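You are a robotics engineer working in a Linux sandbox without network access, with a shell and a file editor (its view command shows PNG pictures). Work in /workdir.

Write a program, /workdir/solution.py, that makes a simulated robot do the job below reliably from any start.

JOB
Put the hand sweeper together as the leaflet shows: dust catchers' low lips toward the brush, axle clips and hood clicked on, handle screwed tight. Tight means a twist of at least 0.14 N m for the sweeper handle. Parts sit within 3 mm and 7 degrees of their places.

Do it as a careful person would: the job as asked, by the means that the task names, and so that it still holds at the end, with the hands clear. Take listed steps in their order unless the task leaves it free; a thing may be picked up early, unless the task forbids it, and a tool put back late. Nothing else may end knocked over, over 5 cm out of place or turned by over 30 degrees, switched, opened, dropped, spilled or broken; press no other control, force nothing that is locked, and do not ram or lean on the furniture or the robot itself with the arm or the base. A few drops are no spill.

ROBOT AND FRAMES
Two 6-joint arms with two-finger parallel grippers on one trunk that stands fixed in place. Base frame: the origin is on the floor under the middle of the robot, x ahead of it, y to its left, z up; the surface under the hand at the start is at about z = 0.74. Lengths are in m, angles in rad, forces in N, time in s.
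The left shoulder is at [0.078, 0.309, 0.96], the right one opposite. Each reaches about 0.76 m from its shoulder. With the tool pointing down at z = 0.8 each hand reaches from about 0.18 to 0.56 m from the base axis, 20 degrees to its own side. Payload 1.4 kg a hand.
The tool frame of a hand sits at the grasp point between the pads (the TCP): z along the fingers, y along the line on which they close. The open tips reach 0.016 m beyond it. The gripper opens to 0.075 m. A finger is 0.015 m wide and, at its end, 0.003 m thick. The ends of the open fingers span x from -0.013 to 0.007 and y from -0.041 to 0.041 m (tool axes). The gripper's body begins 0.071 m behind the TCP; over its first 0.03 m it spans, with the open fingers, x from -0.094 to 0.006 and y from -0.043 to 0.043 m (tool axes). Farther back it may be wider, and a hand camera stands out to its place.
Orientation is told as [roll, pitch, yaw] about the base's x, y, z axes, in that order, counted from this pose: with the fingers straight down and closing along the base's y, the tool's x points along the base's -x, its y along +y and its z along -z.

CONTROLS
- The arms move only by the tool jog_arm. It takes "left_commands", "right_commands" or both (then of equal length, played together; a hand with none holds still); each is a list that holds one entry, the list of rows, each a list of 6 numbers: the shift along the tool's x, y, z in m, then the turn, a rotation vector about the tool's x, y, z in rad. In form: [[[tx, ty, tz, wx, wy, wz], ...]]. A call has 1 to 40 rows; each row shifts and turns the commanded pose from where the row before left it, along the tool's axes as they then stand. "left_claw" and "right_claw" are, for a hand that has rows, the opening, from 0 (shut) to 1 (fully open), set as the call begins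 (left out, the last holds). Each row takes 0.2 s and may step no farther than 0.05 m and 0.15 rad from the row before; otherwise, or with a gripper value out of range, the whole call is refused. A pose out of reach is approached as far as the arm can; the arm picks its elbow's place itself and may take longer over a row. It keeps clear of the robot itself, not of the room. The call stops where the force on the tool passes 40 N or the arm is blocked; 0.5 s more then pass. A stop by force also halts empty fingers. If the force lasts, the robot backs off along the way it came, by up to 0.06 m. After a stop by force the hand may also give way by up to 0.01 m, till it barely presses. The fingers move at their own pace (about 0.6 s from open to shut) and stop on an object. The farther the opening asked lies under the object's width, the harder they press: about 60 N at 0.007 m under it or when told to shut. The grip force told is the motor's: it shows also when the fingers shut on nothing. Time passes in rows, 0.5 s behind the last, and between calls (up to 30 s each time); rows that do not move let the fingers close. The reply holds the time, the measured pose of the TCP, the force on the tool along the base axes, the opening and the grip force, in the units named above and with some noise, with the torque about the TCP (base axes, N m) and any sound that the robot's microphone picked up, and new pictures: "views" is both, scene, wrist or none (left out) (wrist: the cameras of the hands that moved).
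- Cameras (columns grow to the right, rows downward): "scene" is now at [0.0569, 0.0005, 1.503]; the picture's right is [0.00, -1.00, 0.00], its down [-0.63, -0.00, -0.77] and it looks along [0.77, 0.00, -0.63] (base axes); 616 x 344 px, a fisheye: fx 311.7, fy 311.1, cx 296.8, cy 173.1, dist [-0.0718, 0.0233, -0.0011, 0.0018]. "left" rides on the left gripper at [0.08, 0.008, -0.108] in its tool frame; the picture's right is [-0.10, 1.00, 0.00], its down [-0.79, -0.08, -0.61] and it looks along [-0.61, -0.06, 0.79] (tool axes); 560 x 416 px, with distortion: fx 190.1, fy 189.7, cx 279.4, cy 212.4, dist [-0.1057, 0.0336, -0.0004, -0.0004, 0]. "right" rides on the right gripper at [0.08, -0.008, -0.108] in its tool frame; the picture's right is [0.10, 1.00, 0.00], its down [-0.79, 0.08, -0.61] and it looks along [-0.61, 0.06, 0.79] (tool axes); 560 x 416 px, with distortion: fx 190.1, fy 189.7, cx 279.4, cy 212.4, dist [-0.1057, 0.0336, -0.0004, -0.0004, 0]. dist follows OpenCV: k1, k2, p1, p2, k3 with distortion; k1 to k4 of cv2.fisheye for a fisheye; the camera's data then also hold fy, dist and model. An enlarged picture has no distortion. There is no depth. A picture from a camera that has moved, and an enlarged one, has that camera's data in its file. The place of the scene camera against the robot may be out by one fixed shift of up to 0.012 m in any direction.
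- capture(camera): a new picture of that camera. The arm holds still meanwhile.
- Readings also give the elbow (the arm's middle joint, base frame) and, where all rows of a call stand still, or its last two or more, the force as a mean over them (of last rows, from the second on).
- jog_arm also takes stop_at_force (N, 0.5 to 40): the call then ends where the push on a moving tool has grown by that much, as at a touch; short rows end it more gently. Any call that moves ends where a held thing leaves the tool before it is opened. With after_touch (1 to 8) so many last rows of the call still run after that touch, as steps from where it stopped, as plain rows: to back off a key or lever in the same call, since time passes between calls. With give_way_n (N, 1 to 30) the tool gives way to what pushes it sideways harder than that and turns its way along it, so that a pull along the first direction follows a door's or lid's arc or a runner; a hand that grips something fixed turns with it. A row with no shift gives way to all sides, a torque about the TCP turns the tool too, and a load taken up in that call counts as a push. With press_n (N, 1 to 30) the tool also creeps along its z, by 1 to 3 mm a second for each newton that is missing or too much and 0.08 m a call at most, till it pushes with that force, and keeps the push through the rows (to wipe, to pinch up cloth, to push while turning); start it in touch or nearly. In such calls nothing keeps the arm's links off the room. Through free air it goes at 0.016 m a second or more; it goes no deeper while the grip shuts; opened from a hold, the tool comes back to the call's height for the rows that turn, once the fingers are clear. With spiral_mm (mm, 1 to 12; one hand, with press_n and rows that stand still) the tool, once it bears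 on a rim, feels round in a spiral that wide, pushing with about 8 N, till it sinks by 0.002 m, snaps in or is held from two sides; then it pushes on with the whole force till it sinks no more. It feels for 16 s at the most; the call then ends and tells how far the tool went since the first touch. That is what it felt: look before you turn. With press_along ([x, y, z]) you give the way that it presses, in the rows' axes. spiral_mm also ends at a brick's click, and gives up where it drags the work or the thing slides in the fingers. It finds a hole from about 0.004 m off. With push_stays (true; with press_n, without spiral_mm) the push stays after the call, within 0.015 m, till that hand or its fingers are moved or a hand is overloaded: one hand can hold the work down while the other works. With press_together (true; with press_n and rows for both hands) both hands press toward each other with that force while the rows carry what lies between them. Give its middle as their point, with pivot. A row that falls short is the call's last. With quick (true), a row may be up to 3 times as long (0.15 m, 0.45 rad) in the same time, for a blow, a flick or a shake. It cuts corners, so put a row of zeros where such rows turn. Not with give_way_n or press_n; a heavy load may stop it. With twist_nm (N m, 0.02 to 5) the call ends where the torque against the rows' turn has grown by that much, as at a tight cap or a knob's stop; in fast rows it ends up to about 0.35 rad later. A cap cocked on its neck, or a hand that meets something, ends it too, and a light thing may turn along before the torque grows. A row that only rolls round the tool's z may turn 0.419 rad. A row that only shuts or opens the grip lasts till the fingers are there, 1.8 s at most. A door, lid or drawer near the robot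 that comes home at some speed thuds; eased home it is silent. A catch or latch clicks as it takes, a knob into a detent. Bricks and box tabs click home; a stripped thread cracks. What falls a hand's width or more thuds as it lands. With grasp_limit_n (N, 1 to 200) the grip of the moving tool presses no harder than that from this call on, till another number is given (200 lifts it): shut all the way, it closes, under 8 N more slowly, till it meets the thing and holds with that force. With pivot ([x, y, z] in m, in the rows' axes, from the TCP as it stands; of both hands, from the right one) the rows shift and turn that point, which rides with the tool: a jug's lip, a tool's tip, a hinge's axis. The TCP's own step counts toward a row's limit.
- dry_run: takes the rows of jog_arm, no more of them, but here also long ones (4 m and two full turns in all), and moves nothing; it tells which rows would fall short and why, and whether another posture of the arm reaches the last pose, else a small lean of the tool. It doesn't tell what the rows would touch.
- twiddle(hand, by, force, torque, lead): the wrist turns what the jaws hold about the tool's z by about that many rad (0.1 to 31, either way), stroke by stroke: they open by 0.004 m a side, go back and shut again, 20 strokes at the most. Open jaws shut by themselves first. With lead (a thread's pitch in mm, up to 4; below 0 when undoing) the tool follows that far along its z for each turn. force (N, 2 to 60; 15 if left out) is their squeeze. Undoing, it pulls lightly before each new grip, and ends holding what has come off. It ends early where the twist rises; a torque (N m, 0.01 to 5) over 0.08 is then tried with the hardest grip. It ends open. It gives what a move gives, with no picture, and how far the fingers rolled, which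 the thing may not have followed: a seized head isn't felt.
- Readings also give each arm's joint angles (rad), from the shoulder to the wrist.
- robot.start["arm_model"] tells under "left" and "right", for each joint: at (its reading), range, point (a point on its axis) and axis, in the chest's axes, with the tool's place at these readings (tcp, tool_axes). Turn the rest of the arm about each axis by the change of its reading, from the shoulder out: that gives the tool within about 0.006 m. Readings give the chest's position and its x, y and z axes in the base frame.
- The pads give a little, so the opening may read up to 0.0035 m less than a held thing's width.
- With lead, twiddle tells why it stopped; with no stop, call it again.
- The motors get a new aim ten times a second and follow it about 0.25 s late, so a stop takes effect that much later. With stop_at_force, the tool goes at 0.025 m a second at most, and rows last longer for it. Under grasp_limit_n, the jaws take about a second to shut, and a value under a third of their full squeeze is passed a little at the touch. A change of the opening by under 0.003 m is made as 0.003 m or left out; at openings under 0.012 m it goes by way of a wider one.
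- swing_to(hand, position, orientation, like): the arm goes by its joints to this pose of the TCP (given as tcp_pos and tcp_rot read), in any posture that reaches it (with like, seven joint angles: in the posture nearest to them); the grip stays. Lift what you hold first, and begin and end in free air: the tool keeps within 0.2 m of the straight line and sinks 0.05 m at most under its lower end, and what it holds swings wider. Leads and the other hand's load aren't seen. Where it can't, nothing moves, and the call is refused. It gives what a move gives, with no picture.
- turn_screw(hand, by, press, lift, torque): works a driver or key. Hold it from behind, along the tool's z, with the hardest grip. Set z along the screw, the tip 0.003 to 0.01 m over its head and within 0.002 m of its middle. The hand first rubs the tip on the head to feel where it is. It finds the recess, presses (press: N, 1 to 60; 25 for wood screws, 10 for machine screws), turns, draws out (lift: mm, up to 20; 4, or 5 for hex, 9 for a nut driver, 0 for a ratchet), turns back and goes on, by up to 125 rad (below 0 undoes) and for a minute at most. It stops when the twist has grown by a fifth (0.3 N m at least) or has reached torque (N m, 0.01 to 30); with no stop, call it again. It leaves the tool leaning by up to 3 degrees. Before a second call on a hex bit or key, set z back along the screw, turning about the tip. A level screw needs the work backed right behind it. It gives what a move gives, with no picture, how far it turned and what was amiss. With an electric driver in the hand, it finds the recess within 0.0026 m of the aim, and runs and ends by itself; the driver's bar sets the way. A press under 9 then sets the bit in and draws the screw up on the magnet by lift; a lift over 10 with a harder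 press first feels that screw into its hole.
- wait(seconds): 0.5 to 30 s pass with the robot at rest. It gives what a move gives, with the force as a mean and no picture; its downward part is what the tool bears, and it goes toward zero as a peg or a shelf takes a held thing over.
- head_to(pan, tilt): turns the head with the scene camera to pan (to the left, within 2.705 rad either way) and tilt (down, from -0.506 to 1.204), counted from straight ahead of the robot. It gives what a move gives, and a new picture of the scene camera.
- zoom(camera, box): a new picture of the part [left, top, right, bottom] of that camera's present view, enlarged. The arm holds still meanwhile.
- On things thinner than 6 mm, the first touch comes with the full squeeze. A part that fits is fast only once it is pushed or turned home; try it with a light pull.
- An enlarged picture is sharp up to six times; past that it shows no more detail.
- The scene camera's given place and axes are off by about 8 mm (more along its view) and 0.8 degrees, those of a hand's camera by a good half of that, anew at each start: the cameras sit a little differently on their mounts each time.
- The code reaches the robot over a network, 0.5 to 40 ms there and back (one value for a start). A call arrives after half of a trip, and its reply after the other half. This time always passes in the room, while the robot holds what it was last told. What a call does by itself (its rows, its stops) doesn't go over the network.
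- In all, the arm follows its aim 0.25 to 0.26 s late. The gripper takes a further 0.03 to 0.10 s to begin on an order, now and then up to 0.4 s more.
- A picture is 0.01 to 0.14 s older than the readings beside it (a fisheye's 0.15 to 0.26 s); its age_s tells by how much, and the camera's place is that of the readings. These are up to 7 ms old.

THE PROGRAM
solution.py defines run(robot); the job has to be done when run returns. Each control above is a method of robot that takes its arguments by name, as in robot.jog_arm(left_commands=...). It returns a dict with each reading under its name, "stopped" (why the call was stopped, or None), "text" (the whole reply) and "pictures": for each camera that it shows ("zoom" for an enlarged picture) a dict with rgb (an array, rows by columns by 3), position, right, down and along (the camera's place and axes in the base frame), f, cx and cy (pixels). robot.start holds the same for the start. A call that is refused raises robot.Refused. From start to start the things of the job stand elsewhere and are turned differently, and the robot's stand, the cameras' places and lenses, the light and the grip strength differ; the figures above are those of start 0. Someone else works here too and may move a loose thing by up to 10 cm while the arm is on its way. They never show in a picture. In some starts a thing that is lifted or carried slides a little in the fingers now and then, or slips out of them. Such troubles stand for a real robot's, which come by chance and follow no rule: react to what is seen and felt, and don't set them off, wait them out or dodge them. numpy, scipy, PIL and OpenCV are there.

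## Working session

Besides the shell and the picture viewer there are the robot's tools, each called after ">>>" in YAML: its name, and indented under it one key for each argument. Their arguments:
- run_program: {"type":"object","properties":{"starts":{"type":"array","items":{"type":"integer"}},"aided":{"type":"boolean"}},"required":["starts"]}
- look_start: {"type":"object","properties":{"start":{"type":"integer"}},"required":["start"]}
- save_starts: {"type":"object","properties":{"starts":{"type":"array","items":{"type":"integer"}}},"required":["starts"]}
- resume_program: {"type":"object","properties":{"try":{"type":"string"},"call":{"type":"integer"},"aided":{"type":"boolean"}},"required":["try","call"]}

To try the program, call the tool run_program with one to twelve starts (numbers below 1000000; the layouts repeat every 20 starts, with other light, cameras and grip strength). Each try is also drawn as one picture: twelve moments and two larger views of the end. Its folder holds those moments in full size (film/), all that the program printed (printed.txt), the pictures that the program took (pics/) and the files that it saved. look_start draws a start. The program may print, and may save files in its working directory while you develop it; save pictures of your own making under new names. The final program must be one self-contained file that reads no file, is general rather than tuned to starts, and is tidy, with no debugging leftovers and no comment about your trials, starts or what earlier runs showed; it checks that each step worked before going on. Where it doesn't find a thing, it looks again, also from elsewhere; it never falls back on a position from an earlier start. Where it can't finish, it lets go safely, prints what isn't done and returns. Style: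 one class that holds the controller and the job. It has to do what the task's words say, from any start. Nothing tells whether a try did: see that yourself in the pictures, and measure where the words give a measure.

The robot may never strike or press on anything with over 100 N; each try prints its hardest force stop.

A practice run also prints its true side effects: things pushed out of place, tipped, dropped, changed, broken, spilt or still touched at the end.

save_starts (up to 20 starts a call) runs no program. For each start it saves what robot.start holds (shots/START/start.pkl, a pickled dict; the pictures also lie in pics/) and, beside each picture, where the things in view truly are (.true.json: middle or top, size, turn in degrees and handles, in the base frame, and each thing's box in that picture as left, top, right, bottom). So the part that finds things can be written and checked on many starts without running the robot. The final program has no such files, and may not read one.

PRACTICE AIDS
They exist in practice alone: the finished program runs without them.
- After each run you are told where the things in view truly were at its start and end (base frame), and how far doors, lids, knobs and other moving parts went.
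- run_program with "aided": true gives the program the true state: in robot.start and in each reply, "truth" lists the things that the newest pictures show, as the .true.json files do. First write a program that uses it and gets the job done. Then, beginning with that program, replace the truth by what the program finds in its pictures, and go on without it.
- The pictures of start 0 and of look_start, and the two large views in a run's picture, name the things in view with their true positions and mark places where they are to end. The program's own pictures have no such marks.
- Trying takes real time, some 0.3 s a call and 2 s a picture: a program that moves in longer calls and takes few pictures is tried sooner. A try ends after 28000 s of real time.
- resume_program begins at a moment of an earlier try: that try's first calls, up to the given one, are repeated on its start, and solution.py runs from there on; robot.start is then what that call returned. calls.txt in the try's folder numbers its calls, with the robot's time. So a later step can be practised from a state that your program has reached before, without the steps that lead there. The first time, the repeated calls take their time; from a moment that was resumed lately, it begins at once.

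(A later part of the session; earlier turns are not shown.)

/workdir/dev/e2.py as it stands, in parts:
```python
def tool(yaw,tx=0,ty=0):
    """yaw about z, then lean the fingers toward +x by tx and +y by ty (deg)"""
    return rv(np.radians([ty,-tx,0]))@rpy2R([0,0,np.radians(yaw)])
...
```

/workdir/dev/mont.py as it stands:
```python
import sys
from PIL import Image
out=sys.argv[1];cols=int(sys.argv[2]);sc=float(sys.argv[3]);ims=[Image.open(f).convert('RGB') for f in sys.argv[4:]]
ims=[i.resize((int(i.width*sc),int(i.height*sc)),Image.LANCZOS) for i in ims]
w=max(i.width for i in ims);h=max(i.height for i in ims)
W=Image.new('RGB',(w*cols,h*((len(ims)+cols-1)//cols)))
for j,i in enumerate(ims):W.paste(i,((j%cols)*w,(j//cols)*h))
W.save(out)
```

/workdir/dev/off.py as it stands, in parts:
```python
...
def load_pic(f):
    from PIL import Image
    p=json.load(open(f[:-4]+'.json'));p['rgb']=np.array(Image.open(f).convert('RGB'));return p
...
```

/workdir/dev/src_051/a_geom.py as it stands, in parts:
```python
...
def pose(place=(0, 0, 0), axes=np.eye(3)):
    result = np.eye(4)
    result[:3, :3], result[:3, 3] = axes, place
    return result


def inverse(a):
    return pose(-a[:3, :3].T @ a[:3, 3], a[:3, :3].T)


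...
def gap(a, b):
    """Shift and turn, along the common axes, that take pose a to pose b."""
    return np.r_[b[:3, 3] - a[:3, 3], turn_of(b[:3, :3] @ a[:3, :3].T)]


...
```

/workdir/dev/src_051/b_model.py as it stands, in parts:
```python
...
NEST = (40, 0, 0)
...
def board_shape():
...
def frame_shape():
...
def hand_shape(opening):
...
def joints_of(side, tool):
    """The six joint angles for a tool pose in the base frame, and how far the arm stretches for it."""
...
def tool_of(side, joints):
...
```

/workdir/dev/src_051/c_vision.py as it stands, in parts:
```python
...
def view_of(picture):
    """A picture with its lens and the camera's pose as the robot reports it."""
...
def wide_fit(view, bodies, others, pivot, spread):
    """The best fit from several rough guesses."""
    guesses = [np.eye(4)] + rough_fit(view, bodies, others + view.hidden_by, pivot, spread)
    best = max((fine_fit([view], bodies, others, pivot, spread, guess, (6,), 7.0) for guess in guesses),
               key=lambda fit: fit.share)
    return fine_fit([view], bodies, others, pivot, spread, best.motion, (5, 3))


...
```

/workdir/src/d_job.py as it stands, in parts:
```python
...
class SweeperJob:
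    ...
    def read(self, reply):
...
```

>>> run_program:
  starts: [1008,1009,1010,1011,1012,1013,1014,1015,1016,1017,1018,1019]

```text
start 1008: the program ran to its end; ended at 937 s after 562 calls; force stops 0; side effects: none; picture: runs/051_start1008/film.png
truly, at the start (base frame, m): brush roller middle [0.352, -0.117, 0.769], turned 0.0 degrees; sweeper wheel middle [0.362, 0.238, 0.769], turned 0.0 degrees; sweeper wheel middle [0.362, 0.178, 0.769], turned 0.0 degrees; sweeper wheel middle [0.362, 0.118, 0.769], turned 0.0 degrees; sweeper wheel middle [0.362, 0.058, 0.769], turned 0.0 degrees; brush comb middle [0.417, -0.117, 0.769], turned -90.0 degrees; brush comb middle [0.457, -0.117, 0.769], turned -90.0 degrees; dust catcher middle [0.322, 0.378, 0.772], turned -104.0 degrees; dust catcher middle [0.415, 0.454, 0.772], turned 92.0 degrees; axle clip middle [0.564, -0.134, 0.759], turned 45.0 degrees; axle clip middle [0.619, 0.034, 0.753], turned -8.0 degrees; sweeper hood middle [0.544, 0.423, 0.777], turned -90.0 degrees; sweeper handle middle [0.597, -0.217, 0.82], turned -90.0 degrees; sweeper work board middle [0.472, 0.148, 0.756], turned -90.0 degrees; sweeper frame middle [0.512, 0.148, 0.766], turned -90.0 degrees
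truly, at the end (base frame, m): axle clip middle [0.512, 0.229, 0.788], turned 90.0 degrees; axle clip middle [0.512, 0.067, 0.788], turned -90.0 degrees; sweeper hood middle [0.512, 0.148, 0.799], turned -90.0 degrees; sweeper handle middle [0.512, 0.148, 0.883], turned -46.0 degrees
The handle is tight with a twist of 0.37 N m.
The sweeper is put together.

start 1009: the program ran to its end; ended at 977 s after 593 calls; force stops 0; side effects: none; picture: runs/051_start1009/film.png
truly, at the start (base frame, m): brush roller middle [0.352, -0.117, 0.769], turned 0.0 degrees; sweeper wheel middle [0.362, 0.238, 0.769], turned 0.0 degrees; sweeper wheel middle [0.362, 0.178, 0.769], turned 0.0 degrees; sweeper wheel middle [0.362, 0.118, 0.769], turned 0.0 degrees; sweeper wheel middle [0.362, 0.058, 0.769], turned 0.0 degrees; brush comb middle [0.417, -0.117, 0.769], turned -90.0 degrees; brush comb middle [0.457, -0.117, 0.769], turned -90.0 degrees; dust catcher middle [0.326, 0.475, 0.772], turned -75.0 degrees; dust catcher middle [0.422, 0.423, 0.772], turned -90.0 degrees; axle clip middle [0.507, -0.097, 0.768], turned 0.0 degrees; axle clip middle [0.615, -0.077, 0.753], turned -33.0 degrees; sweeper hood middle [0.544, 0.423, 0.777], turned -90.0 degrees; sweeper handle middle [0.597, -0.217, 0.82], turned -90.0 degrees; sweeper work board middle [0.472, 0.148, 0.756], turned -90.0 degrees; sweeper frame middle [0.512, 0.148, 0.766], turned -90.0 degrees
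truly, at the end (base frame, m): dust catcher middle [0.562, 0.149, 0.776], turned 90.0 degrees; dust catcher middle [0.461, 0.149, 0.776], turned -91.0 degrees; sweeper hood middle [0.512, 0.148, 0.799], turned -90.0 degrees; sweeper handle middle [0.512, 0.148, 0.883], turned -31.0 degrees
The handle is tight with a twist of 0.43 N m.
The sweeper is put together.

start 1010: the program ran to its end; ended at 977 s after 590 calls; force stops 0; side effects: none; picture: runs/051_start1010/film.png
truly, at the start (base frame, m): brush roller middle [0.302, -0.167, 0.769], turned 0.0 degrees; sweeper wheel middle [0.312, 0.188, 0.769], turned 0.0 degrees; sweeper wheel middle [0.312, 0.128, 0.769], turned 0.0 degrees; sweeper wheel middle [0.312, 0.068, 0.769], turned 0.0 degrees; sweeper wheel middle [0.312, 0.008, 0.769], turned 0.0 degrees; brush comb middle [0.367, -0.167, 0.769], turned -90.0 degrees; brush comb middle [0.407, -0.167, 0.769], turned -90.0 degrees; dust catcher middle [0.3, 0.373, 0.772], turned -90.0 degrees; dust catcher middle [0.372, 0.373, 0.772], turned -90.0 degrees; axle clip middle [0.457, -0.147, 0.768], turned 0.0 degrees; axle clip middle [0.434, -0.042, 0.753], turned 89.0 degrees; sweeper hood middle [0.494, 0.373, 0.777], turned -90.0 degrees; sweeper handle middle [0.547, -0.267, 0.82], turned -90.0 degrees; sweeper work board middle [0.422, 0.098, 0.756], turned -90.0 degrees; sweeper frame middle [0.462, 0.098, 0.766], turned -90.0 degrees
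truly, at the end (base frame, m): dust catcher middle [0.513, 0.098, 0.776], turned 90.0 degrees; dust catcher middle [0.412, 0.098, 0.776], turned -90.0 degrees; sweeper hood middle [0.462, 0.098, 0.799], turned -90.0 degrees; sweeper handle middle [0.462, 0.098, 0.883], turned -61.0 degrees
The handle is tight with a twist of 0.31 N m.
The sweeper is put together.

start 1011: the program ran to its end; ended at 1052 s after 588 calls; force stops 0; side effects: none; picture: runs/051_start1011/film.png
truly, at the start (base frame, m): brush roller middle [0.352, -0.167, 0.769], turned 0.0 degrees; sweeper wheel middle [0.362, 0.188, 0.769], turned 0.0 degrees; sweeper wheel middle [0.362, 0.128, 0.769], turned 0.0 degrees; sweeper wheel middle [0.362, 0.068, 0.769], turned 0.0 degrees; sweeper wheel middle [0.362, 0.008, 0.769], turned 0.0 degrees; brush comb middle [0.417, -0.167, 0.769], turned -90.0 degrees; brush comb middle [0.457, -0.167, 0.769], turned -90.0 degrees; dust catcher middle [0.35, 0.373, 0.772], turned -90.0 degrees; dust catcher middle [0.422, 0.373, 0.772], turned -90.0 degrees; axle clip middle [0.507, -0.147, 0.768], turned 0.0 degrees; axle clip middle [0.548, -0.049, 0.753], turned -97.0 degrees; sweeper hood middle [0.547, 0.443, 0.777], turned 94.0 degrees; sweeper handle middle [0.597, -0.267, 0.82], turned -90.0 degrees; sweeper work board middle [0.472, 0.098, 0.756], turned -90.0 degrees; sweeper frame middle [0.512, 0.098, 0.766], turned -90.0 degrees
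truly, at the end (base frame, m): dust catcher middle [0.563, 0.098, 0.776], turned 90.0 degrees; dust catcher middle [0.462, 0.098, 0.776], turned -90.0 degrees; sweeper hood middle [0.512, 0.098, 0.799], turned 90.0 degrees; sweeper handle middle [0.512, 0.098, 0.883], turned -60.0 degrees
The handle is tight with a twist of 0.43 N m.
The sweeper is put together.

start 1012: the program ran to its end; ended at 908 s after 530 calls; force stops 0; side effects: none; picture: runs/051_start1012/film.png
truly, at the start (base frame, m): brush roller middle [0.302, -0.117, 0.769], turned 0.0 degrees; sweeper wheel middle [0.312, 0.238, 0.769], turned 0.0 degrees; sweeper wheel middle [0.312, 0.178, 0.769], turned 0.0 degrees; sweeper wheel middle [0.312, 0.118, 0.769], turned 0.0 degrees; sweeper wheel middle [0.312, 0.058, 0.769], turned 0.0 degrees; brush comb middle [0.367, -0.117, 0.769], turned -90.0 degrees; brush comb middle [0.407, -0.117, 0.769], turned -90.0 degrees; dust catcher middle [0.289, 0.507, 0.772], turned -92.0 degrees; dust catcher middle [0.372, 0.423, 0.772], turned -90.0 degrees; axle clip middle [0.258, -0.01, 0.75], turned -180.0 degrees; axle clip middle [0.507, -0.097, 0.768], turned 0.0 degrees; sweeper hood middle [0.494, 0.423, 0.777], turned -90.0 degrees; sweeper handle middle [0.547, -0.217, 0.82], turned -90.0 degrees; sweeper frame middle [0.462, 0.148, 0.766], turned -90.0 degrees; sweeper work board middle [0.422, 0.148, 0.756], turned -90.0 degrees; hand sweeper leaflet middle [0.72, -0.101, 0.873], turned -85.0 degrees
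truly, at the end (base frame, m): dust catcher middle [0.513, 0.148, 0.776], turned 90.0 degrees; dust catcher middle [0.411, 0.148, 0.776], turned -90.0 degrees; sweeper hood middle [0.462, 0.148, 0.799], turned -90.0 degrees; sweeper handle middle [0.462, 0.148, 0.883], turned -46.0 degrees
The handle is tight with a twist of 0.32 N m.
The sweeper is put together.

start 1013: the program ran to its end; ended at 817 s after 476 calls; force stops 0; side effects: none; picture: runs/051_start1013/film.png
truly, at the start (base frame, m): brush roller middle [0.302, -0.167, 0.769], turned 0.0 degrees; sweeper wheel middle [0.312, 0.188, 0.769], turned 0.0 degrees; sweeper wheel middle [0.312, 0.128, 0.769], turned 0.0 degrees; sweeper wheel middle [0.312, 0.068, 0.769], turned 0.0 degrees; sweeper wheel middle [0.312, 0.008, 0.769], turned 0.0 degrees; brush comb middle [0.367, -0.167, 0.769], turned -90.0 degrees; brush comb middle [0.407, -0.167, 0.769], turned -90.0 degrees; dust catcher middle [0.293, 0.391, 0.772], turned 83.0 degrees; dust catcher middle [0.372, 0.373, 0.772], turned -90.0 degrees; axle clip middle [0.457, -0.147, 0.768], turned 0.0 degrees; axle clip middle [0.541, -0.124, 0.753], turned -160.0 degrees; sweeper hood middle [0.537, 0.445, 0.775], turned -81.0 degrees; sweeper handle middle [0.547, -0.267, 0.82], turned -90.0 degrees; sweeper work board middle [0.422, 0.098, 0.756], turned -90.0 degrees; sweeper frame middle [0.462, 0.098, 0.766], turned -90.0 degrees; hand sweeper leaflet middle [0.72, -0.172, 0.873], turned -89.0 degrees
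truly, at the end (base frame, m): sweeper wheel middle [0.497, 0.192, 0.77], turned 0.0 degrees; axle clip middle [0.461, 0.18, 0.788], turned -90.0 degrees; sweeper hood middle [0.461, 0.099, 0.799], turned -90.0 degrees; sweeper handle middle [0.461, 0.099, 0.883], turned -60.0 degrees
The handle is tight with a twist of 0.33 N m.
The sweeper is put together.

start 1014: the program ran to its end; ended at 914 s after 530 calls; force stops 0; side effects: none; picture: runs/051_start1014/film.png
truly, at the start (base frame, m): brush roller middle [0.352, -0.117, 0.769], turned 0.0 degrees; sweeper wheel middle [0.362, 0.238, 0.769], turned 0.0 degrees; sweeper wheel middle [0.362, 0.178, 0.769], turned 0.0 degrees; sweeper wheel middle [0.362, 0.118, 0.769], turned 0.0 degrees; sweeper wheel middle [0.362, 0.058, 0.769], turned 0.0 degrees; brush comb middle [0.417, -0.117, 0.769], turned -90.0 degrees; brush comb middle [0.457, -0.117, 0.769], turned -90.0 degrees; dust catcher middle [0.323, 0.364, 0.772], turned 69.0 degrees; dust catcher middle [0.422, 0.423, 0.772], turned -90.0 degrees; axle clip middle [0.525, -0.048, 0.759], turned 17.0 degrees; axle clip middle [0.615, -0.058, 0.753], turned 2.0 degrees; sweeper hood middle [0.542, 0.484, 0.777], turned 88.0 degrees; sweeper handle middle [0.597, -0.217, 0.82], turned -90.0 degrees; sweeper work board middle [0.472, 0.148, 0.756], turned -90.0 degrees; sweeper frame middle [0.512, 0.148, 0.766], turned -90.0 degrees
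truly, at the end (base frame, m): axle clip middle [0.512, 0.067, 0.788], turned 90.0 degrees; axle clip middle [0.513, 0.229, 0.788], turned -90.0 degrees; sweeper hood middle [0.512, 0.148, 0.799], turned 90.0 degrees; sweeper handle middle [0.512, 0.148, 0.883], turned -36.0 degrees
The handle is tight with a twist of 0.34 N m.
The sweeper is put together.

start 1015: the program ran to its end; ended at 981 s after 538 calls; force stops 0; side effects: none; picture: runs/051_start1015/film.png
truly, at the start (base frame, m): brush roller middle [0.302, -0.167, 0.769], turned 0.0 degrees; sweeper wheel middle [0.312, 0.188, 0.769], turned 0.0 degrees; sweeper wheel middle [0.312, 0.128, 0.769], turned 0.0 degrees; sweeper wheel middle [0.312, 0.068, 0.769], turned 0.0 degrees; sweeper wheel middle [0.312, 0.008, 0.769], turned 0.0 degrees; brush comb middle [0.367, -0.167, 0.769], turned -90.0 degrees; brush comb middle [0.407, -0.167, 0.769], turned -90.0 degrees; dust catcher middle [0.256, 0.306, 0.771], turned -84.0 degrees; dust catcher middle [0.372, 0.373, 0.772], turned -90.0 degrees; axle clip middle [0.569, -0.132, 0.753], turned 175.0 degrees; axle clip middle [0.484, -0.105, 0.757], turned -176.0 degrees; sweeper hood middle [0.494, 0.373, 0.777], turned -90.0 degrees; sweeper handle middle [0.547, -0.267, 0.82], turned -90.0 degrees; sweeper work board middle [0.422, 0.098, 0.756], turned -90.0 degrees; sweeper frame middle [0.462, 0.098, 0.766], turned -90.0 degrees
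truly, at the end (base frame, m): dust catcher middle [0.421, 0.095, 0.776], turned -89.0 degrees; dust catcher middle [0.523, 0.096, 0.776], turned 91.0 degrees; sweeper hood middle [0.471, 0.095, 0.799], turned -89.0 degrees; sweeper handle middle [0.471, 0.095, 0.883], turned -58.0 degrees
The handle is tight with a twist of 0.38 N m.
The sweeper is put together.

start 1016: the program ran to its end; ended at 900 s after 507 calls; force stops 0; side effects: none; picture: runs/051_start1016/film.png
truly, at the start (base frame, m): brush roller middle [0.352, -0.167, 0.769], turned 0.0 degrees; sweeper wheel middle [0.362, 0.188, 0.769], turned 0.0 degrees; sweeper wheel middle [0.362, 0.128, 0.769], turned 0.0 degrees; sweeper wheel middle [0.362, 0.068, 0.769], turned 0.0 degrees; sweeper wheel middle [0.362, 0.008, 0.769], turned 0.0 degrees; brush comb middle [0.417, -0.167, 0.769], turned -90.0 degrees; brush comb middle [0.457, -0.167, 0.769], turned -90.0 degrees; dust catcher middle [0.35, 0.373, 0.772], turned -90.0 degrees; dust catcher middle [0.422, 0.373, 0.772], turned -90.0 degrees; axle clip middle [0.482, -0.042, 0.753], turned -89.0 degrees; axle clip middle [0.541, -0.134, 0.753], turned -60.0 degrees; sweeper hood middle [0.587, 0.429, 0.777], turned 16.0 degrees; sweeper handle middle [0.597, -0.267, 0.82], turned -90.0 degrees; sweeper work board middle [0.472, 0.098, 0.756], turned -90.0 degrees; sweeper frame middle [0.512, 0.098, 0.766], turned -90.0 degrees
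truly, at the end (base frame, m): sweeper hood middle [0.512, 0.098, 0.799], turned -90.0 degrees; sweeper handle middle [0.512, 0.098, 0.883], turned -45.0 degrees
The handle is tight with a twist of 0.45 N m.
The sweeper is put together.

start 1017: the program ran to its end; ended at 886 s after 516 calls; force stops 0; side effects: none; picture: runs/051_start1017/film.png
truly, at the start (base frame, m): brush roller middle [0.302, -0.117, 0.769], turned 0.0 degrees; sweeper wheel middle [0.311, 0.238, 0.769], turned 0.0 degrees; sweeper wheel middle [0.312, 0.178, 0.769], turned 0.0 degrees; sweeper wheel middle [0.312, 0.118, 0.769], turned 0.0 degrees; sweeper wheel middle [0.312, 0.058, 0.769], turned 0.0 degrees; brush comb middle [0.367, -0.117, 0.769], turned -90.0 degrees; brush comb middle [0.407, -0.117, 0.769], turned -90.0 degrees; dust catcher middle [0.255, 0.5, 0.771], turned -105.0 degrees; dust catcher middle [0.372, 0.423, 0.772], turned -90.0 degrees; axle clip middle [0.48, -0.13, 0.753], turned 31.0 degrees; axle clip middle [0.507, -0.097, 0.768], turned 0.0 degrees; sweeper hood middle [0.494, 0.423, 0.777], turned -90.0 degrees; sweeper handle middle [0.547, -0.217, 0.82], turned -90.0 degrees; sweeper frame middle [0.462, 0.148, 0.766], turned -90.0 degrees; sweeper work board middle [0.422, 0.148, 0.756], turned -90.0 degrees
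truly, at the end (base frame, m): dust catcher middle [0.411, 0.149, 0.776], turned -90.0 degrees; dust catcher middle [0.513, 0.148, 0.776], turned 90.0 degrees; sweeper hood middle [0.462, 0.148, 0.799], turned -90.0 degrees; sweeper handle middle [0.462, 0.148, 0.883], turned -45.0 degrees
The handle is tight with a twist of 0.31 N m.
The sweeper is put together.

start 1018: the program ran to its end; ended at 973 s after 536 calls; force stops 0; side effects: none; picture: runs/051_start1018/film.png
truly, at the start (base frame, m): brush roller middle [0.402, -0.117, 0.769], turned 0.0 degrees; sweeper wheel middle [0.411, 0.238, 0.769], turned 0.0 degrees; sweeper wheel middle [0.412, 0.178, 0.769], turned 0.0 degrees; sweeper wheel middle [0.412, 0.118, 0.769], turned 0.0 degrees; sweeper wheel middle [0.412, 0.058, 0.769], turned 0.0 degrees; brush comb middle [0.467, -0.117, 0.769], turned -90.0 degrees; brush comb middle [0.507, -0.117, 0.769], turned -90.0 degrees; dust catcher middle [0.374, 0.493, 0.772], turned -108.0 degrees; dust catcher middle [0.472, 0.423, 0.772], turned -90.0 degrees; axle clip middle [0.684, -0.043, 0.752], turned 8.0 degrees; axle clip middle [0.607, -0.097, 0.768], turned 0.0 degrees; sweeper hood middle [0.594, 0.423, 0.777], turned -90.0 degrees; sweeper handle middle [0.647, -0.217, 0.82], turned -90.0 degrees; sweeper work board middle [0.522, 0.148, 0.756], turned -90.0 degrees; sweeper frame middle [0.562, 0.148, 0.766], turned -90.0 degrees
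truly, at the end (base frame, m): dust catcher middle [0.613, 0.148, 0.776], turned 90.0 degrees; dust catcher middle [0.511, 0.148, 0.776], turned -91.0 degrees; sweeper hood middle [0.562, 0.148, 0.799], turned -90.0 degrees; sweeper handle middle [0.562, 0.148, 0.883], turned -31.0 degrees
The handle is tight with a twist of 0.34 N m.
The sweeper is put together.

start 1019: the program ran to its end; ended at 941 s after 567 calls; force stops 0; side effects: none; picture: runs/051_start1019/film.png
truly, at the start (base frame, m): brush roller middle [0.302, -0.167, 0.769], turned 0.0 degrees; sweeper wheel middle [0.312, 0.188, 0.769], turned 0.0 degrees; sweeper wheel middle [0.312, 0.128, 0.769], turned 0.0 degrees; sweeper wheel middle [0.312, 0.068, 0.769], turned 0.0 degrees; sweeper wheel middle [0.312, 0.008, 0.769], turned 0.0 degrees; brush comb middle [0.367, -0.167, 0.769], turned -90.0 degrees; brush comb middle [0.407, -0.167, 0.769], turned -90.0 degrees; dust catcher middle [0.3, 0.373, 0.772], turned -90.0 degrees; dust catcher middle [0.372, 0.373, 0.772], turned -90.0 degrees; axle clip middle [0.457, -0.147, 0.768], turned 0.0 degrees; axle clip middle [0.553, -0.167, 0.753], turned -148.0 degrees; sweeper hood middle [0.519, 0.411, 0.777], turned -83.0 degrees; sweeper handle middle [0.547, -0.267, 0.82], turned -90.0 degrees; sweeper work board middle [0.422, 0.098, 0.756], turned -90.0 degrees; sweeper frame middle [0.462, 0.098, 0.766], turned -90.0 degrees; hand sweeper leaflet middle [0.741, -0.184, 0.873], turned -85.0 degrees
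truly, at the end (base frame, m): dust catcher middle [0.513, 0.097, 0.776], turned 90.0 degrees; dust catcher middle [0.411, 0.098, 0.776], turned -91.0 degrees; sweeper hood middle [0.462, 0.098, 0.799], turned -90.0 degrees; sweeper handle middle [0.462, 0.098, 0.883], turned -44.0 degrees
The handle is tight with a twist of 0.32 N m.
The sweeper is put together.
```

```bash
cd /workdir; ls runs/051_start1015; head -c 1500 runs/051_start1015/calls.txt; echo; tail -3 runs/051_start1015/calls.txt | cut -c1-400; ls runs/051_start1015/pics | wc -l; ls runs/051_start1015/pics | head -20
```

```text
calls.txt
film
film.png
pics
printed.txt
solution.py
1 4.0 s jog_arm
2 5.8 s jog_arm
3 6.9 s head_to
4 8.2 s zoom
5 9.8 s zoom
6 40.9 s jog_arm
7 41.0 s zoom
8 42.9 s jog_arm
9 42.9 s zoom
10 46.6 s jog_arm
11 46.6 s capture
12 50.9 s jog_arm
13 54.1 s jog_arm
14 54.2 s capture
15 57.6 s jog_arm
16 57.6 s zoom
17 59.5 s jog_arm
18 59.5 s zoom
19 63.0 s jog_arm
20 64.3 s jog_arm
21 66.1 s jog_arm
22 66.1 s zoom
23 71.4 s jog_arm
24 71.4 s zoom
25 73.8 s jog_arm
26 73.8 s zoom
27 76.8 s jog_arm
28 78.0 s jog_arm
29 79.1 s jog_arm
30 80.3 s jog_arm
31 81.4 s jog_arm
32 82.6 s jog_arm
33 83.7 s jog_arm
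34 84.8 s jog_arm
35 85.6 s jog_arm
36 86.7 s jog_arm
37 88.7 s jog_arm
38 88.7 s zoom
39 93.3 s jog_arm
40 93.3 s zoom
41 96.0 s jog_arm
42 96.0 s zoom
43 99.6 s jog_arm
44 101.0 s jog_arm
45 102.7 s jog_arm
46 102.7 s zoom
47 107.2 s jog_arm
48 107.2 s zoom
49 109.8 s jog_arm
50 109.9 s zoom
51 112.0 s jog_arm
52 113.2 s jog_arm
53 114.3 s jog_arm
54 115.4 s jog_arm
55 116.6 s jog_arm
56 117.7 s jog_arm
57 118.9 s jog_arm
58 120.0 s jog_arm
59 121.1 s jog_arm
60 121.9 s jog_arm
61 123.0 s jog_arm
62 125.0 s jog_arm
63 125.0 s zoom
64 129.7 s jog_arm
65 133.7 s jog_arm
66 133.8 s zoom
67 136.0 s jog_arm
68 136.1 s zoom
69 140.0 s jog_arm
70 141.4 s jog_arm
71 143.1 s jog_arm
72 143.1 s zoom
73 148.0 s jog_arm
74 148.0 s zoom
75 150.1 s jog_arm
76 150.1 s zoom
77 152.1 s jog_arm
78 153.2 s jog_arm
79 154.4 s jog_arm
80 155.5 s jog_arm
81 156.7 s jog_arm
82 157.8 s jog_arm
83 159.0 s jog_arm
84 160.1 s jog_arm
85 161.2 s jog_arm
86 16
536 973.6 s zoom
537 976.4 s jog_arm
538 980.6 s jog_arm
268
000_left.json
000_left.png
000_right.json
000_right.png
000_scene.json
000_scene.png
004_scene.json
004_scene.png
005_zoom.json
005_zoom.png
006_zoom.json
006_zoom.png
009_zoom.json
009_zoom.png
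011_zoom.json
011_zoom.png
014_right.json
014_right.png
018_left.json
018_left.png
```

View /workdir/runs/051_start1015/film.png

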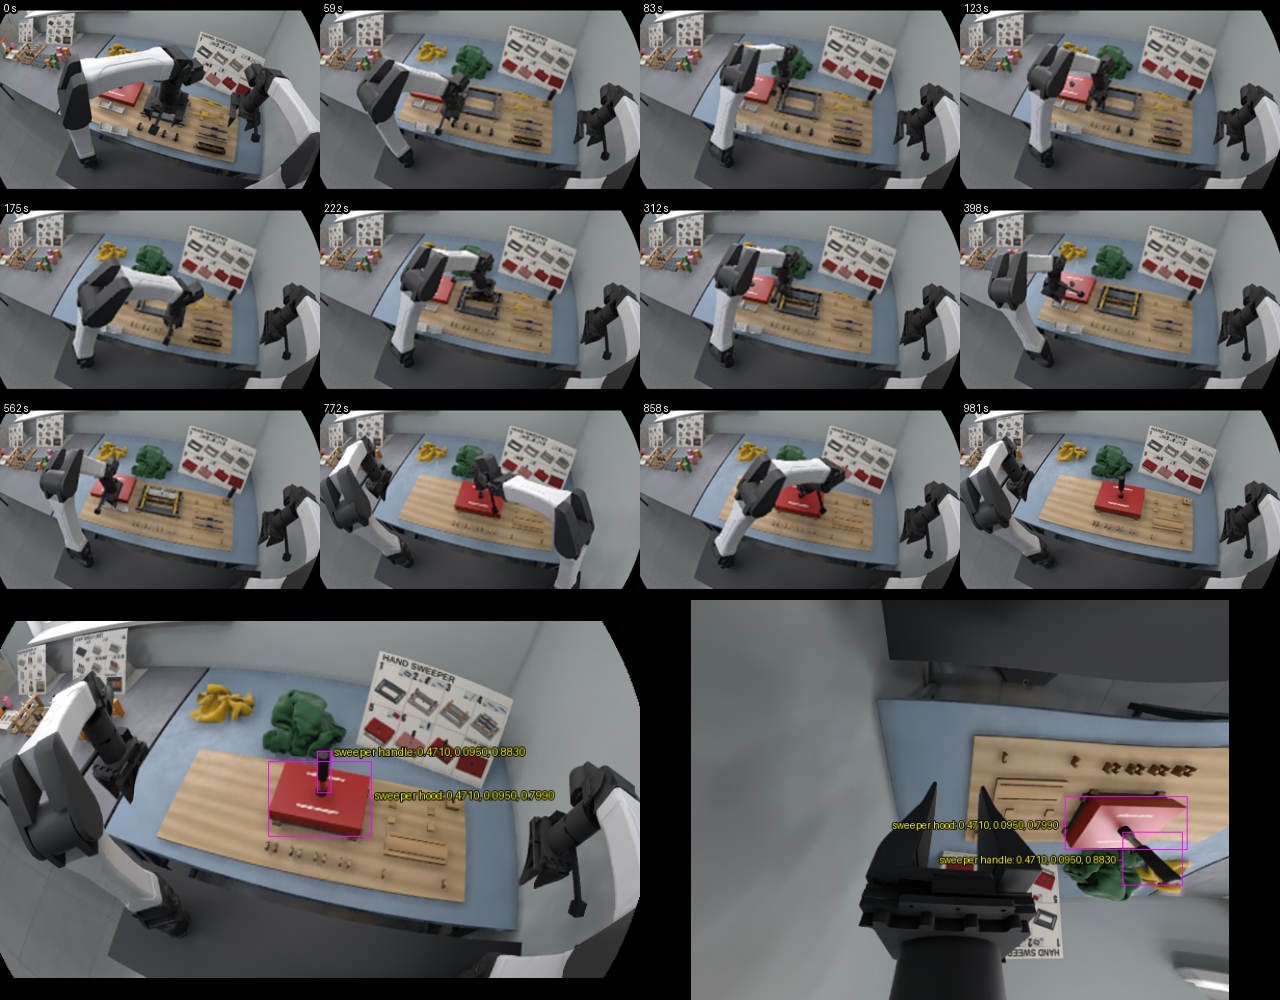

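```bash
cd /workdir; ls runs/051_start1015/film; python3 - <<'EOF'
import cv2,glob,numpy as np
fs=sorted(glob.glob('/workdir/runs/051_start1015/film/*'))
ims=[cv2.imread(f,0).astype(np.float32) for f in fs]
print(ims[0].shape)
for f,i in list(zip(fs,ims))[1:]:
    if i.shape!=ims[1].shape: continue
    out=[]
    for (x,y) in ((447,270),(498,290)):
        t=ims[1][y-14:y+14,x-14:x+14];r=cv2.matchTemplate(i[y-24:y+24,x-24:x+24],t,cv2.TM_CCOEFF_NORMED);_,s,_,p=cv2.minMaxLoc(r);out.append((p[0]-10,p[1]-10,round(s,2)))
    print(f[-22:],out)
EOF
for r in runs/051_start10*; do echo $r $(grep -c head_to $r/calls.txt) $(grep -c swing_to $r/calls.txt) $(grep -c capture $r/calls.txt); done
```

```text
00_0s.png
01_59s.png
02_83s.png
03_123s.png
04_175s.png
05_222s.png
06_312s.png
07_398s.png
08_562s.png
09_772s.png
10_858s.png
11_981s.png
(400, 640)
rt1015/film/01_59s.png [(0, 0, 1.0), (0, 0, 1.0)]
rt1015/film/02_83s.png [(0, 0, 1.0), (0, 1, 0.99)]
t1015/film/03_123s.png [(0, 0, 1.0), (0, 1, 0.99)]
t1015/film/04_175s.png [(0, 0, 1.0), (5, 10, 0.69)]
t1015/film/05_222s.png [(5, 9, 0.53), (5, 10, 0.7)]
t1015/film/06_312s.png [(5, 10, 0.5), (5, 10, 0.69)]
t1015/film/07_398s.png [(5, 10, 0.51), (7, 2, 0.94)]
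t1015/film/08_562s.png [(2, -6, 0.44), (8, 2, 0.93)]
t1015/film/09_772s.png [(6, 2, 0.47), (-10, 10, 0.18)]
t1015/film/10_858s.png [(7, 3, 0.37), (-3, 10, 0.74)]
t1015/film/11_981s.png [(5, 3, 0.48), (10, -1, 0.75)]
runs/051_start1008 1 0 3
runs/051_start1009 1 2 6
runs/051_start1010 1 0 3
runs/051_start1011 1 0 5
runs/051_start1012 1 0 6
runs/051_start1013 1 0 5
runs/051_start1014 1 2 6
runs/051_start1015 1 0 6
runs/051_start1016 1 0 10
runs/051_start1017 1 0 5
runs/051_start1018 1 2 8
runs/051_start1019 1 0 5
```

```bash
cd /workdir; python3 - <<'EOF'
import cv2,glob,numpy as np
fs=sorted(glob.glob('/workdir/runs/051_start1015/film/*'))
ims=[cv2.imread(f,0).astype(np.float32) for f in fs]
for f,i in list(zip(fs,ims))[1:]:
    out=[]
    for (x,y) in ((460,296),(490,310),(440,300),(400,60)):
        ref=cv2.resize(ims[-1],None,fx=4,fy=4,interpolation=cv2.INTER_CUBIC);b=cv2.resize(i,None,fx=4,fy=4,interpolation=cv2.INTER_CUBIC);x*=4;y*=4
        t=ref[y-48:y+48,x-48:x+48];r=cv2.matchTemplate(b[y-88:y+88,x-88:x+88],t,cv2.TM_CCOEFF_NORMED);_,s,_,p=cv2.minMaxLoc(r);out.append(((p[0]-40)/4,(p[1]-40)/4,round(s,2)))
    print(f[-12:],out)
EOF
python3 dev/mont.py /tmp/m.jpg 2 1 runs/051_start1015/film/0[5678]*
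```

```text
m/01_59s.png [(-2.25, 5.75, 0.89), (1.5, 0.0, 0.94), (10.0, 7.5, 0.55), (-0.25, 0.0, 0.88)]
m/02_83s.png [(-2.25, 5.75, 0.89), (1.0, -0.5, 0.91), (10.0, 7.5, 0.6), (-0.25, 0.0, 0.88)]
/03_123s.png [(-2.25, 5.75, 0.89), (0.75, 0.0, 0.92), (10.0, 7.5, 0.58), (-0.25, 0.0, 0.88)]
/04_175s.png [(-2.25, 5.75, 0.88), (1.5, 0.5, 0.91), (10.0, 7.5, 0.54), (-0.5, 0.0, 0.88)]
/05_222s.png [(-2.5, 5.75, 0.88), (1.75, 0.0, 0.93), (-1.5, 5.75, 0.81), (-0.25, 0.0, 0.88)]
/06_312s.png [(-2.5, 5.75, 0.88), (1.25, -0.5, 0.93), (-1.25, 5.75, 0.81), (-0.25, 0.0, 0.88)]
/07_398s.png [(-2.5, 5.75, 0.87), (1.0, -1.0, 0.93), (-1.25, 5.75, 0.84), (-0.25, 0.0, 0.88)]
/08_562s.png [(-0.25, -0.5, 0.9), (1.25, -0.5, 0.93), (0.5, -0.25, 0.86), (-0.25, 0.0, 0.88)]
/09_772s.png [(-3.5, -0.75, 0.71), (-10.0, -7.5, 0.49), (0.0, -0.25, 0.86), (-0.25, 0.0, 0.87)]
/10_858s.png [(-0.25, -0.5, 0.9), (1.25, -1.5, 0.94), (0.25, -0.25, 0.86), (-0.25, 0.0, 0.88)]
/11_981s.png [(0.0, 0.0, 1.0), (0.0, 0.0, 1.0), (0.0, 0.0, 1.0), (0.0, 0.0, 1.0)]
```

View /tmp/m.jpg

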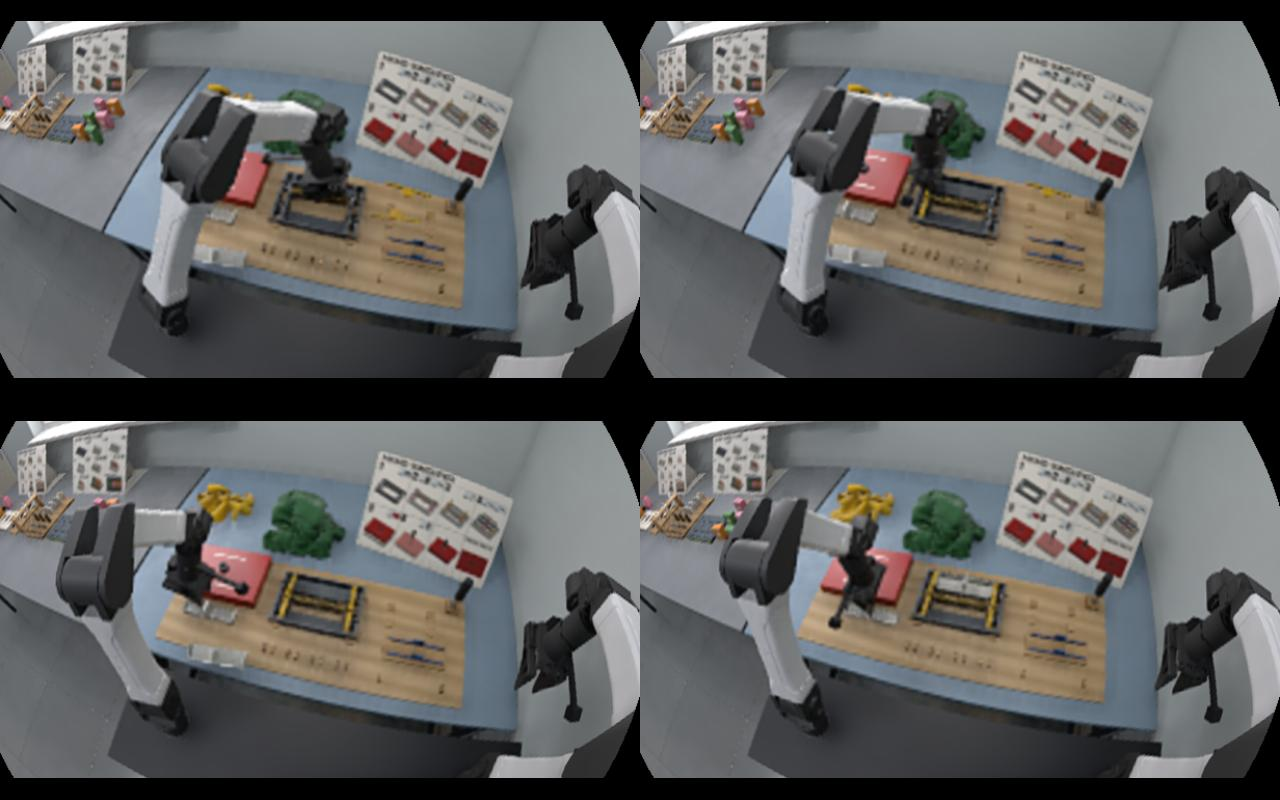

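```bash
cd /workdir; awk '$2>395 && $2<570' runs/051_start1015/calls.txt | awk '{printf "%s:%s:%s ", $1,$2,substr($4,1,1)}'; echo; python3 - <<'EOF'
import cv2,glob,numpy as np,os,json
calls=[l.split() for l in open('/workdir/runs/051_start1015/calls.txt')]
pc=[c for c in calls if c[3] in('zoom','capture','head_to')]
fs=[f for f in sorted(glob.glob('/workdir/runs/051_start1015/pics/*.png')) if not os.path.basename(f).startswith('000')]
print(len(pc),len(fs))
ims=[]
for c,f in zip(pc,fs):
    if 395<float(c[1])<570:
        im=cv2.resize(cv2.imread(f),(320,240));cv2.putText(im,f'{c[0]} {c[1]}s',(4,18),0,.6,(0,255,255),2);ims.append(im)
while len(ims)%5:ims.append(np.zeros_like(ims[0]))
cv2.imwrite('/tmp/m.jpg',np.vstack([np.hstack(ims[i:i+5]) for i in range(0,len(ims),5)]))
EOF
```

```text
227:397.9:j 228:397.9:z 229:398.3:c 230:402.3:j 231:403.0:j 232:403.0:z 233:403.3:c 234:405.6:j 235:407.0:j 236:408.7:j 237:408.8:z 238:409.1:c 239:418.4:j 240:423.0:j 241:423.0:z 242:425.6:j 243:425.7:z 244:428.5:j 245:428.5:z 246:431.0:j 247:431.0:z 248:434.1:j 249:434.2:z 250:437.0:j 251:437.1:z 252:439.4:j 253:440.1:j 254:441.3:j 255:442.4:j 256:443.6:j 257:444.7:j 258:445.9:j 259:447.0:j 260:448.1:j 261:449.3:j 262:450.0:j 263:451.1:j 264:453.1:j 265:453.1:z 266:461.2:j 267:461.2:z 268:475.2:j 269:477.4:j 270:480.7:j 271:480.8:z 272:499.8:j 273:499.8:z 274:502.4:j 275:503.8:j 276:505.5:j 277:505.5:z 278:511.0:j 279:511.0:z 280:514.5:j 281:514.5:z 282:517.6:j 283:517.6:z 284:521.2:j 285:521.3:z 286:524.4:j 287:524.4:z 288:527.5:j 289:527.5:z 290:531.0:j 291:535.1:j 292:537.6:j 293:538.4:j 294:539.5:j 295:541.9:j 296:541.9:z 297:547.4:j 298:550.0:j 299:552.8:j 300:552.8:z 301:557.3:j 302:558.0:j 303:558.7:j 304:558.8:z 305:561.9:j 306:563.3:j 307:565.0:j 308:565.0:z 309:569.8:j 310:569.9:z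 
131 131
```

View /tmp/m.jpg

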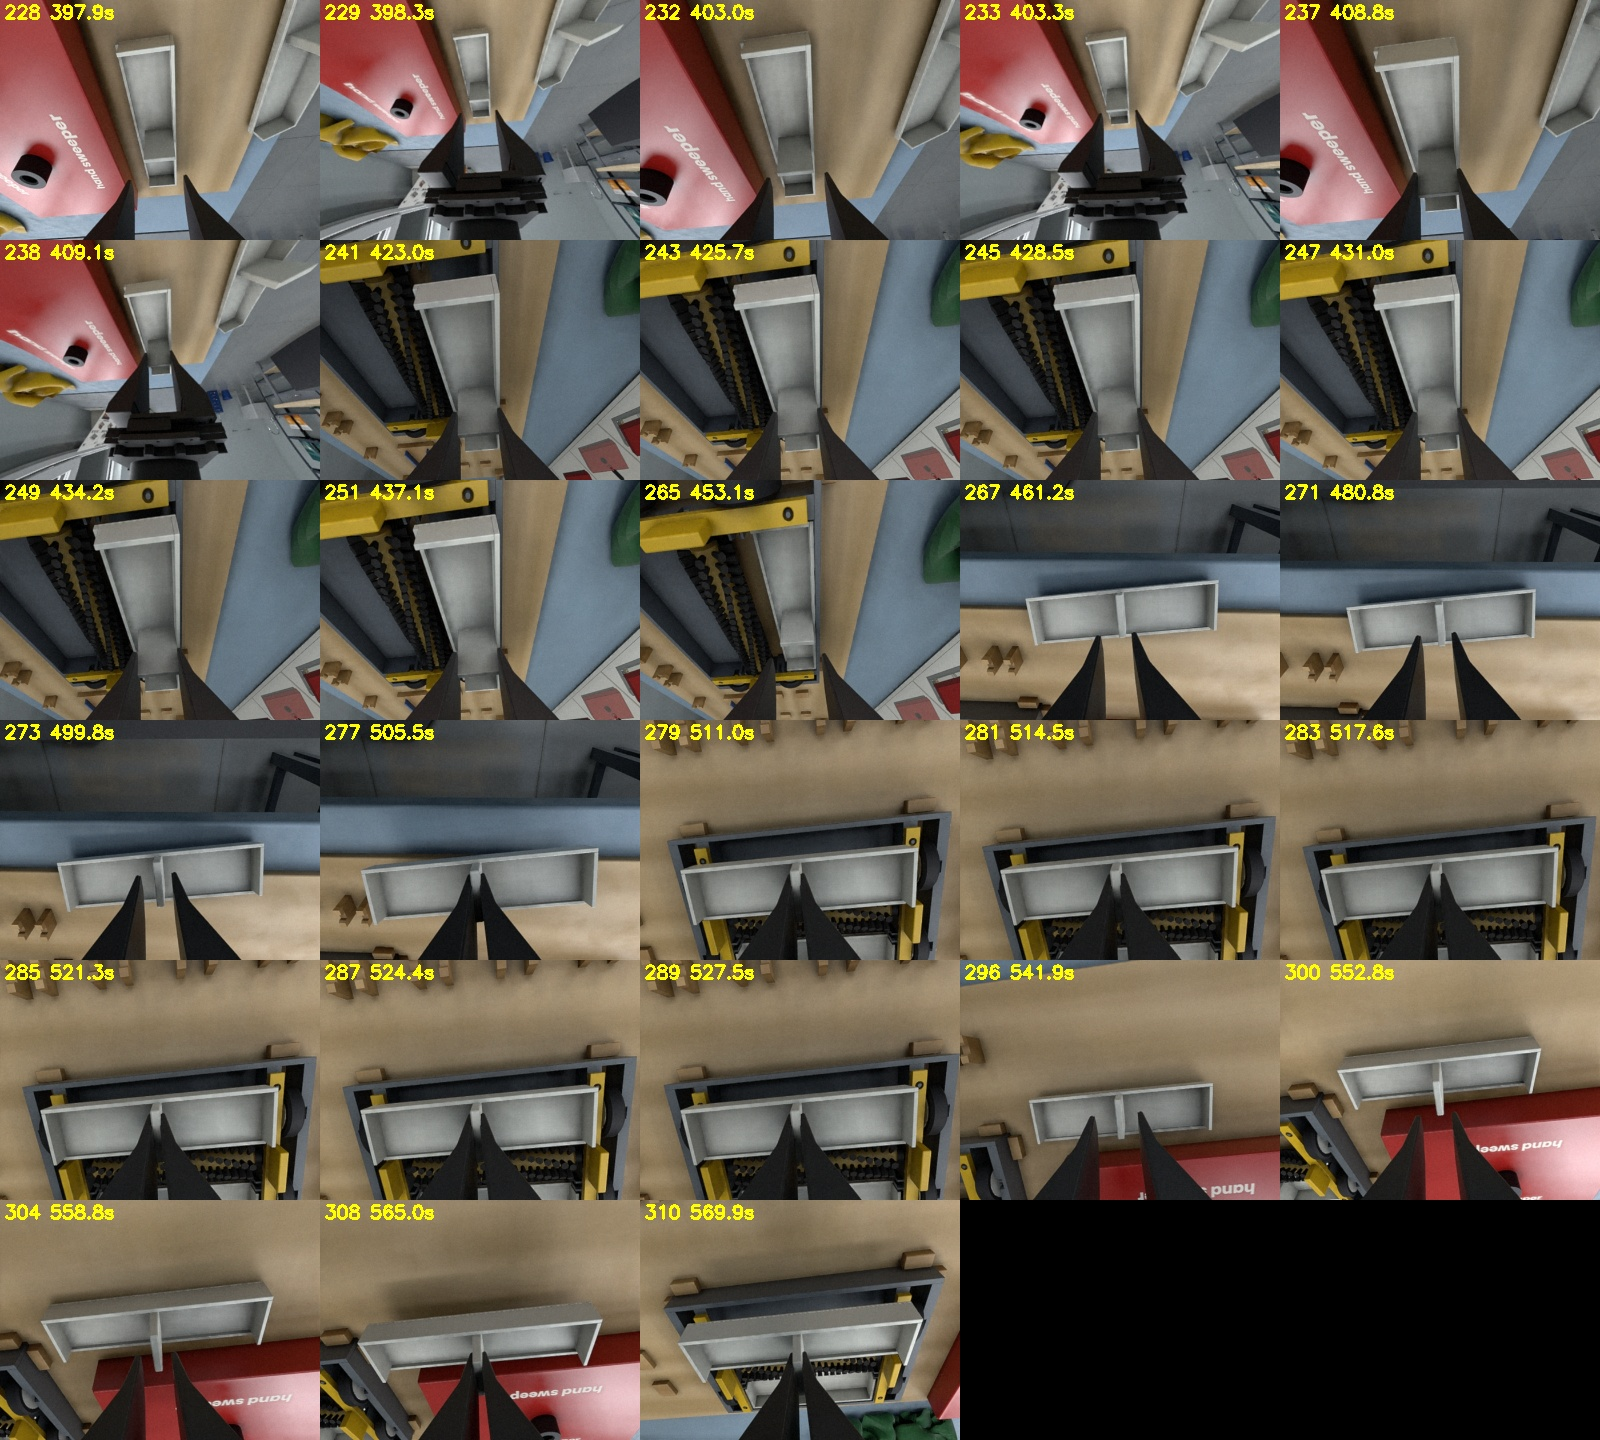

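```bash
cd /workdir; cat > /tmp/t.py <<'EOF'
exec(open('/workdir/dev/off.py').read())
run='/workdir/runs/051_start1015'
calls=[l.split() for l in open(run+'/calls.txt')]
pc=[c for c in calls if c[3] in('zoom','capture','head_to')]
fs=[f for f in sorted(glob.glob(run+'/pics/*.png')) if not os.path.basename(f).startswith('000')]
B=[(board_shape(),pose()),(frame_shape(),pose(NEST))]
V={int(c[0]):view_of(load_pic(f)) for c,f in zip(pc,fs) if 40<float(c[1])<600}
board=pose((422,98,749))
def J(v):
    a=V[11].told; return None
# hand mount as told, from the start picture
p=load_pic(run+'/pics/000_left.png');
mount=pose((80,8,-108),Rotation.from_matrix(np.array([[-0.10,1,0],[-0.79,-0.08,-0.61],[-0.61,-0.06,0.79]]).T).as_matrix())
from scipy.optimize import least_squares
def fit(n,off,board,spread):
    v=V[n];q=joints_of('left',v.told@inverse(mount))[0];tool=inverse(board)@tool_of('left',q+off);v.pose=tool@mount
    v.hidden_by=[(hand_shape(20),tool)]
    f=wide_fit(v,B,[],pose(tool[:3,3]),spread);return q,inverse(f.motion)@tool,f
data=[]
for n in sorted(V):
    if n in(11,16,24,26,40,48,66,74):
        q,T,f=fit(n,np.zeros(6),board,[12,12,12,3,3,3]);print(n,round(f.share,2),f.count)
        if f.share>.6:data.append((q,T))
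r=least_squares(lambda o:np.concatenate([gap(inverse(board)@tool_of('left',q+o),T) for q,T in data]),np.zeros(6));off=r.x;print(np.degrees(off),np.abs(r.fun).max())
for n in sorted(V):
    if 240<n<325:
        q,T,f=fit(n,off,board,[7,7,3,1,1,1]);print(n,round(f.share,2),f.count,'board moved by',(T[:3,3]-(inverse(board)@tool_of('left',q+off))[:3,3])*-1,'tool',T[:3,3].round(),flush=True)
EOF
python3 /tmp/t.py
```

```text
11 0.78 411
16 0.79 614
24 0.71 701
26 0.69 705
40 0.82 812
48 0.78 726
66 0.78 1033
74 0.79 625
[-1.44 -1.06  2.04 -1.61  4.86  0.72] 10.234733823250792
241 0.48 859 board moved by [-2.83 -0.11  5.61] tool [96.  1. 97.]
243 0.37 965 board moved by [ 2.08 -1.59  9.8 ] tool [90.  4. 79.]
245 0.19 1046 board moved by [  6.15 -14.58  -0.94] tool [86. 17. 90.]
247 0.34 984 board moved by [ 3.63 -2.32  6.27] tool [89.  5. 83.]
249 0.35 974 board moved by [ 3.47 -0.92  6.62] tool [89.  3. 82.]
251 0.36 961 board moved by [ 1.78 -1.47 10.35] tool [90.  4. 79.]
265 0.56 881 board moved by [0.02 1.5  7.95] tool [95.  1. 78.]
267 0.77 198 board moved by [-6.43  8.84  1.31] tool [-175.  207.   80.]
271 0.76 194 board moved by [-5.89  6.99  0.99] tool [-182.  208.   80.]
273 0.63 139 board moved by [-4.52  7.89  1.51] tool [-185.  209.   58.]
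277 0.5 174 board moved by [-9.27  6.67  1.15] tool [-172.  208.   67.]
279 0.43 1173 board moved by [-3.48 -2.67  2.3 ] tool [-4. -2. 88.]
281 0.44 1171 board moved by [-3.58 -2.27  2.17] tool [-6. -3. 80.]
283 0.44 1175 board moved by [-3.41 -2.13  2.25] tool [-6. -3. 80.]
285 0.41 1186 board moved by [-3.49 -1.89  2.01] tool [-7. -3. 79.]
287 0.44 1173 board moved by [-3.1  -1.67  2.13] tool [-6. -3. 79.]
289 0.24 1207 board moved by [-0.8   0.26 -3.67] tool [-7. -6. 85.]
296 0.77 253 board moved by [1.87 1.32 1.32] tool [-49. 220.  84.]
300 0.62 394 board moved by [-0.81  2.17  4.19] tool [-53. 218.  85.]
304 0.68 275 board moved by [-0.92  4.53  5.83] tool [-48. 218.  62.]
308 0.52 360 board moved by [-0.84  2.17  4.75] tool [-48. 220.  70.]
310 0.49 1203 board moved by [ 2.87 -6.52  5.48] tool [-22.   1.  97.]
312 0.5 1198 board moved by [ 4.18 -4.24  5.74] tool [-15.   1.  84.]
```

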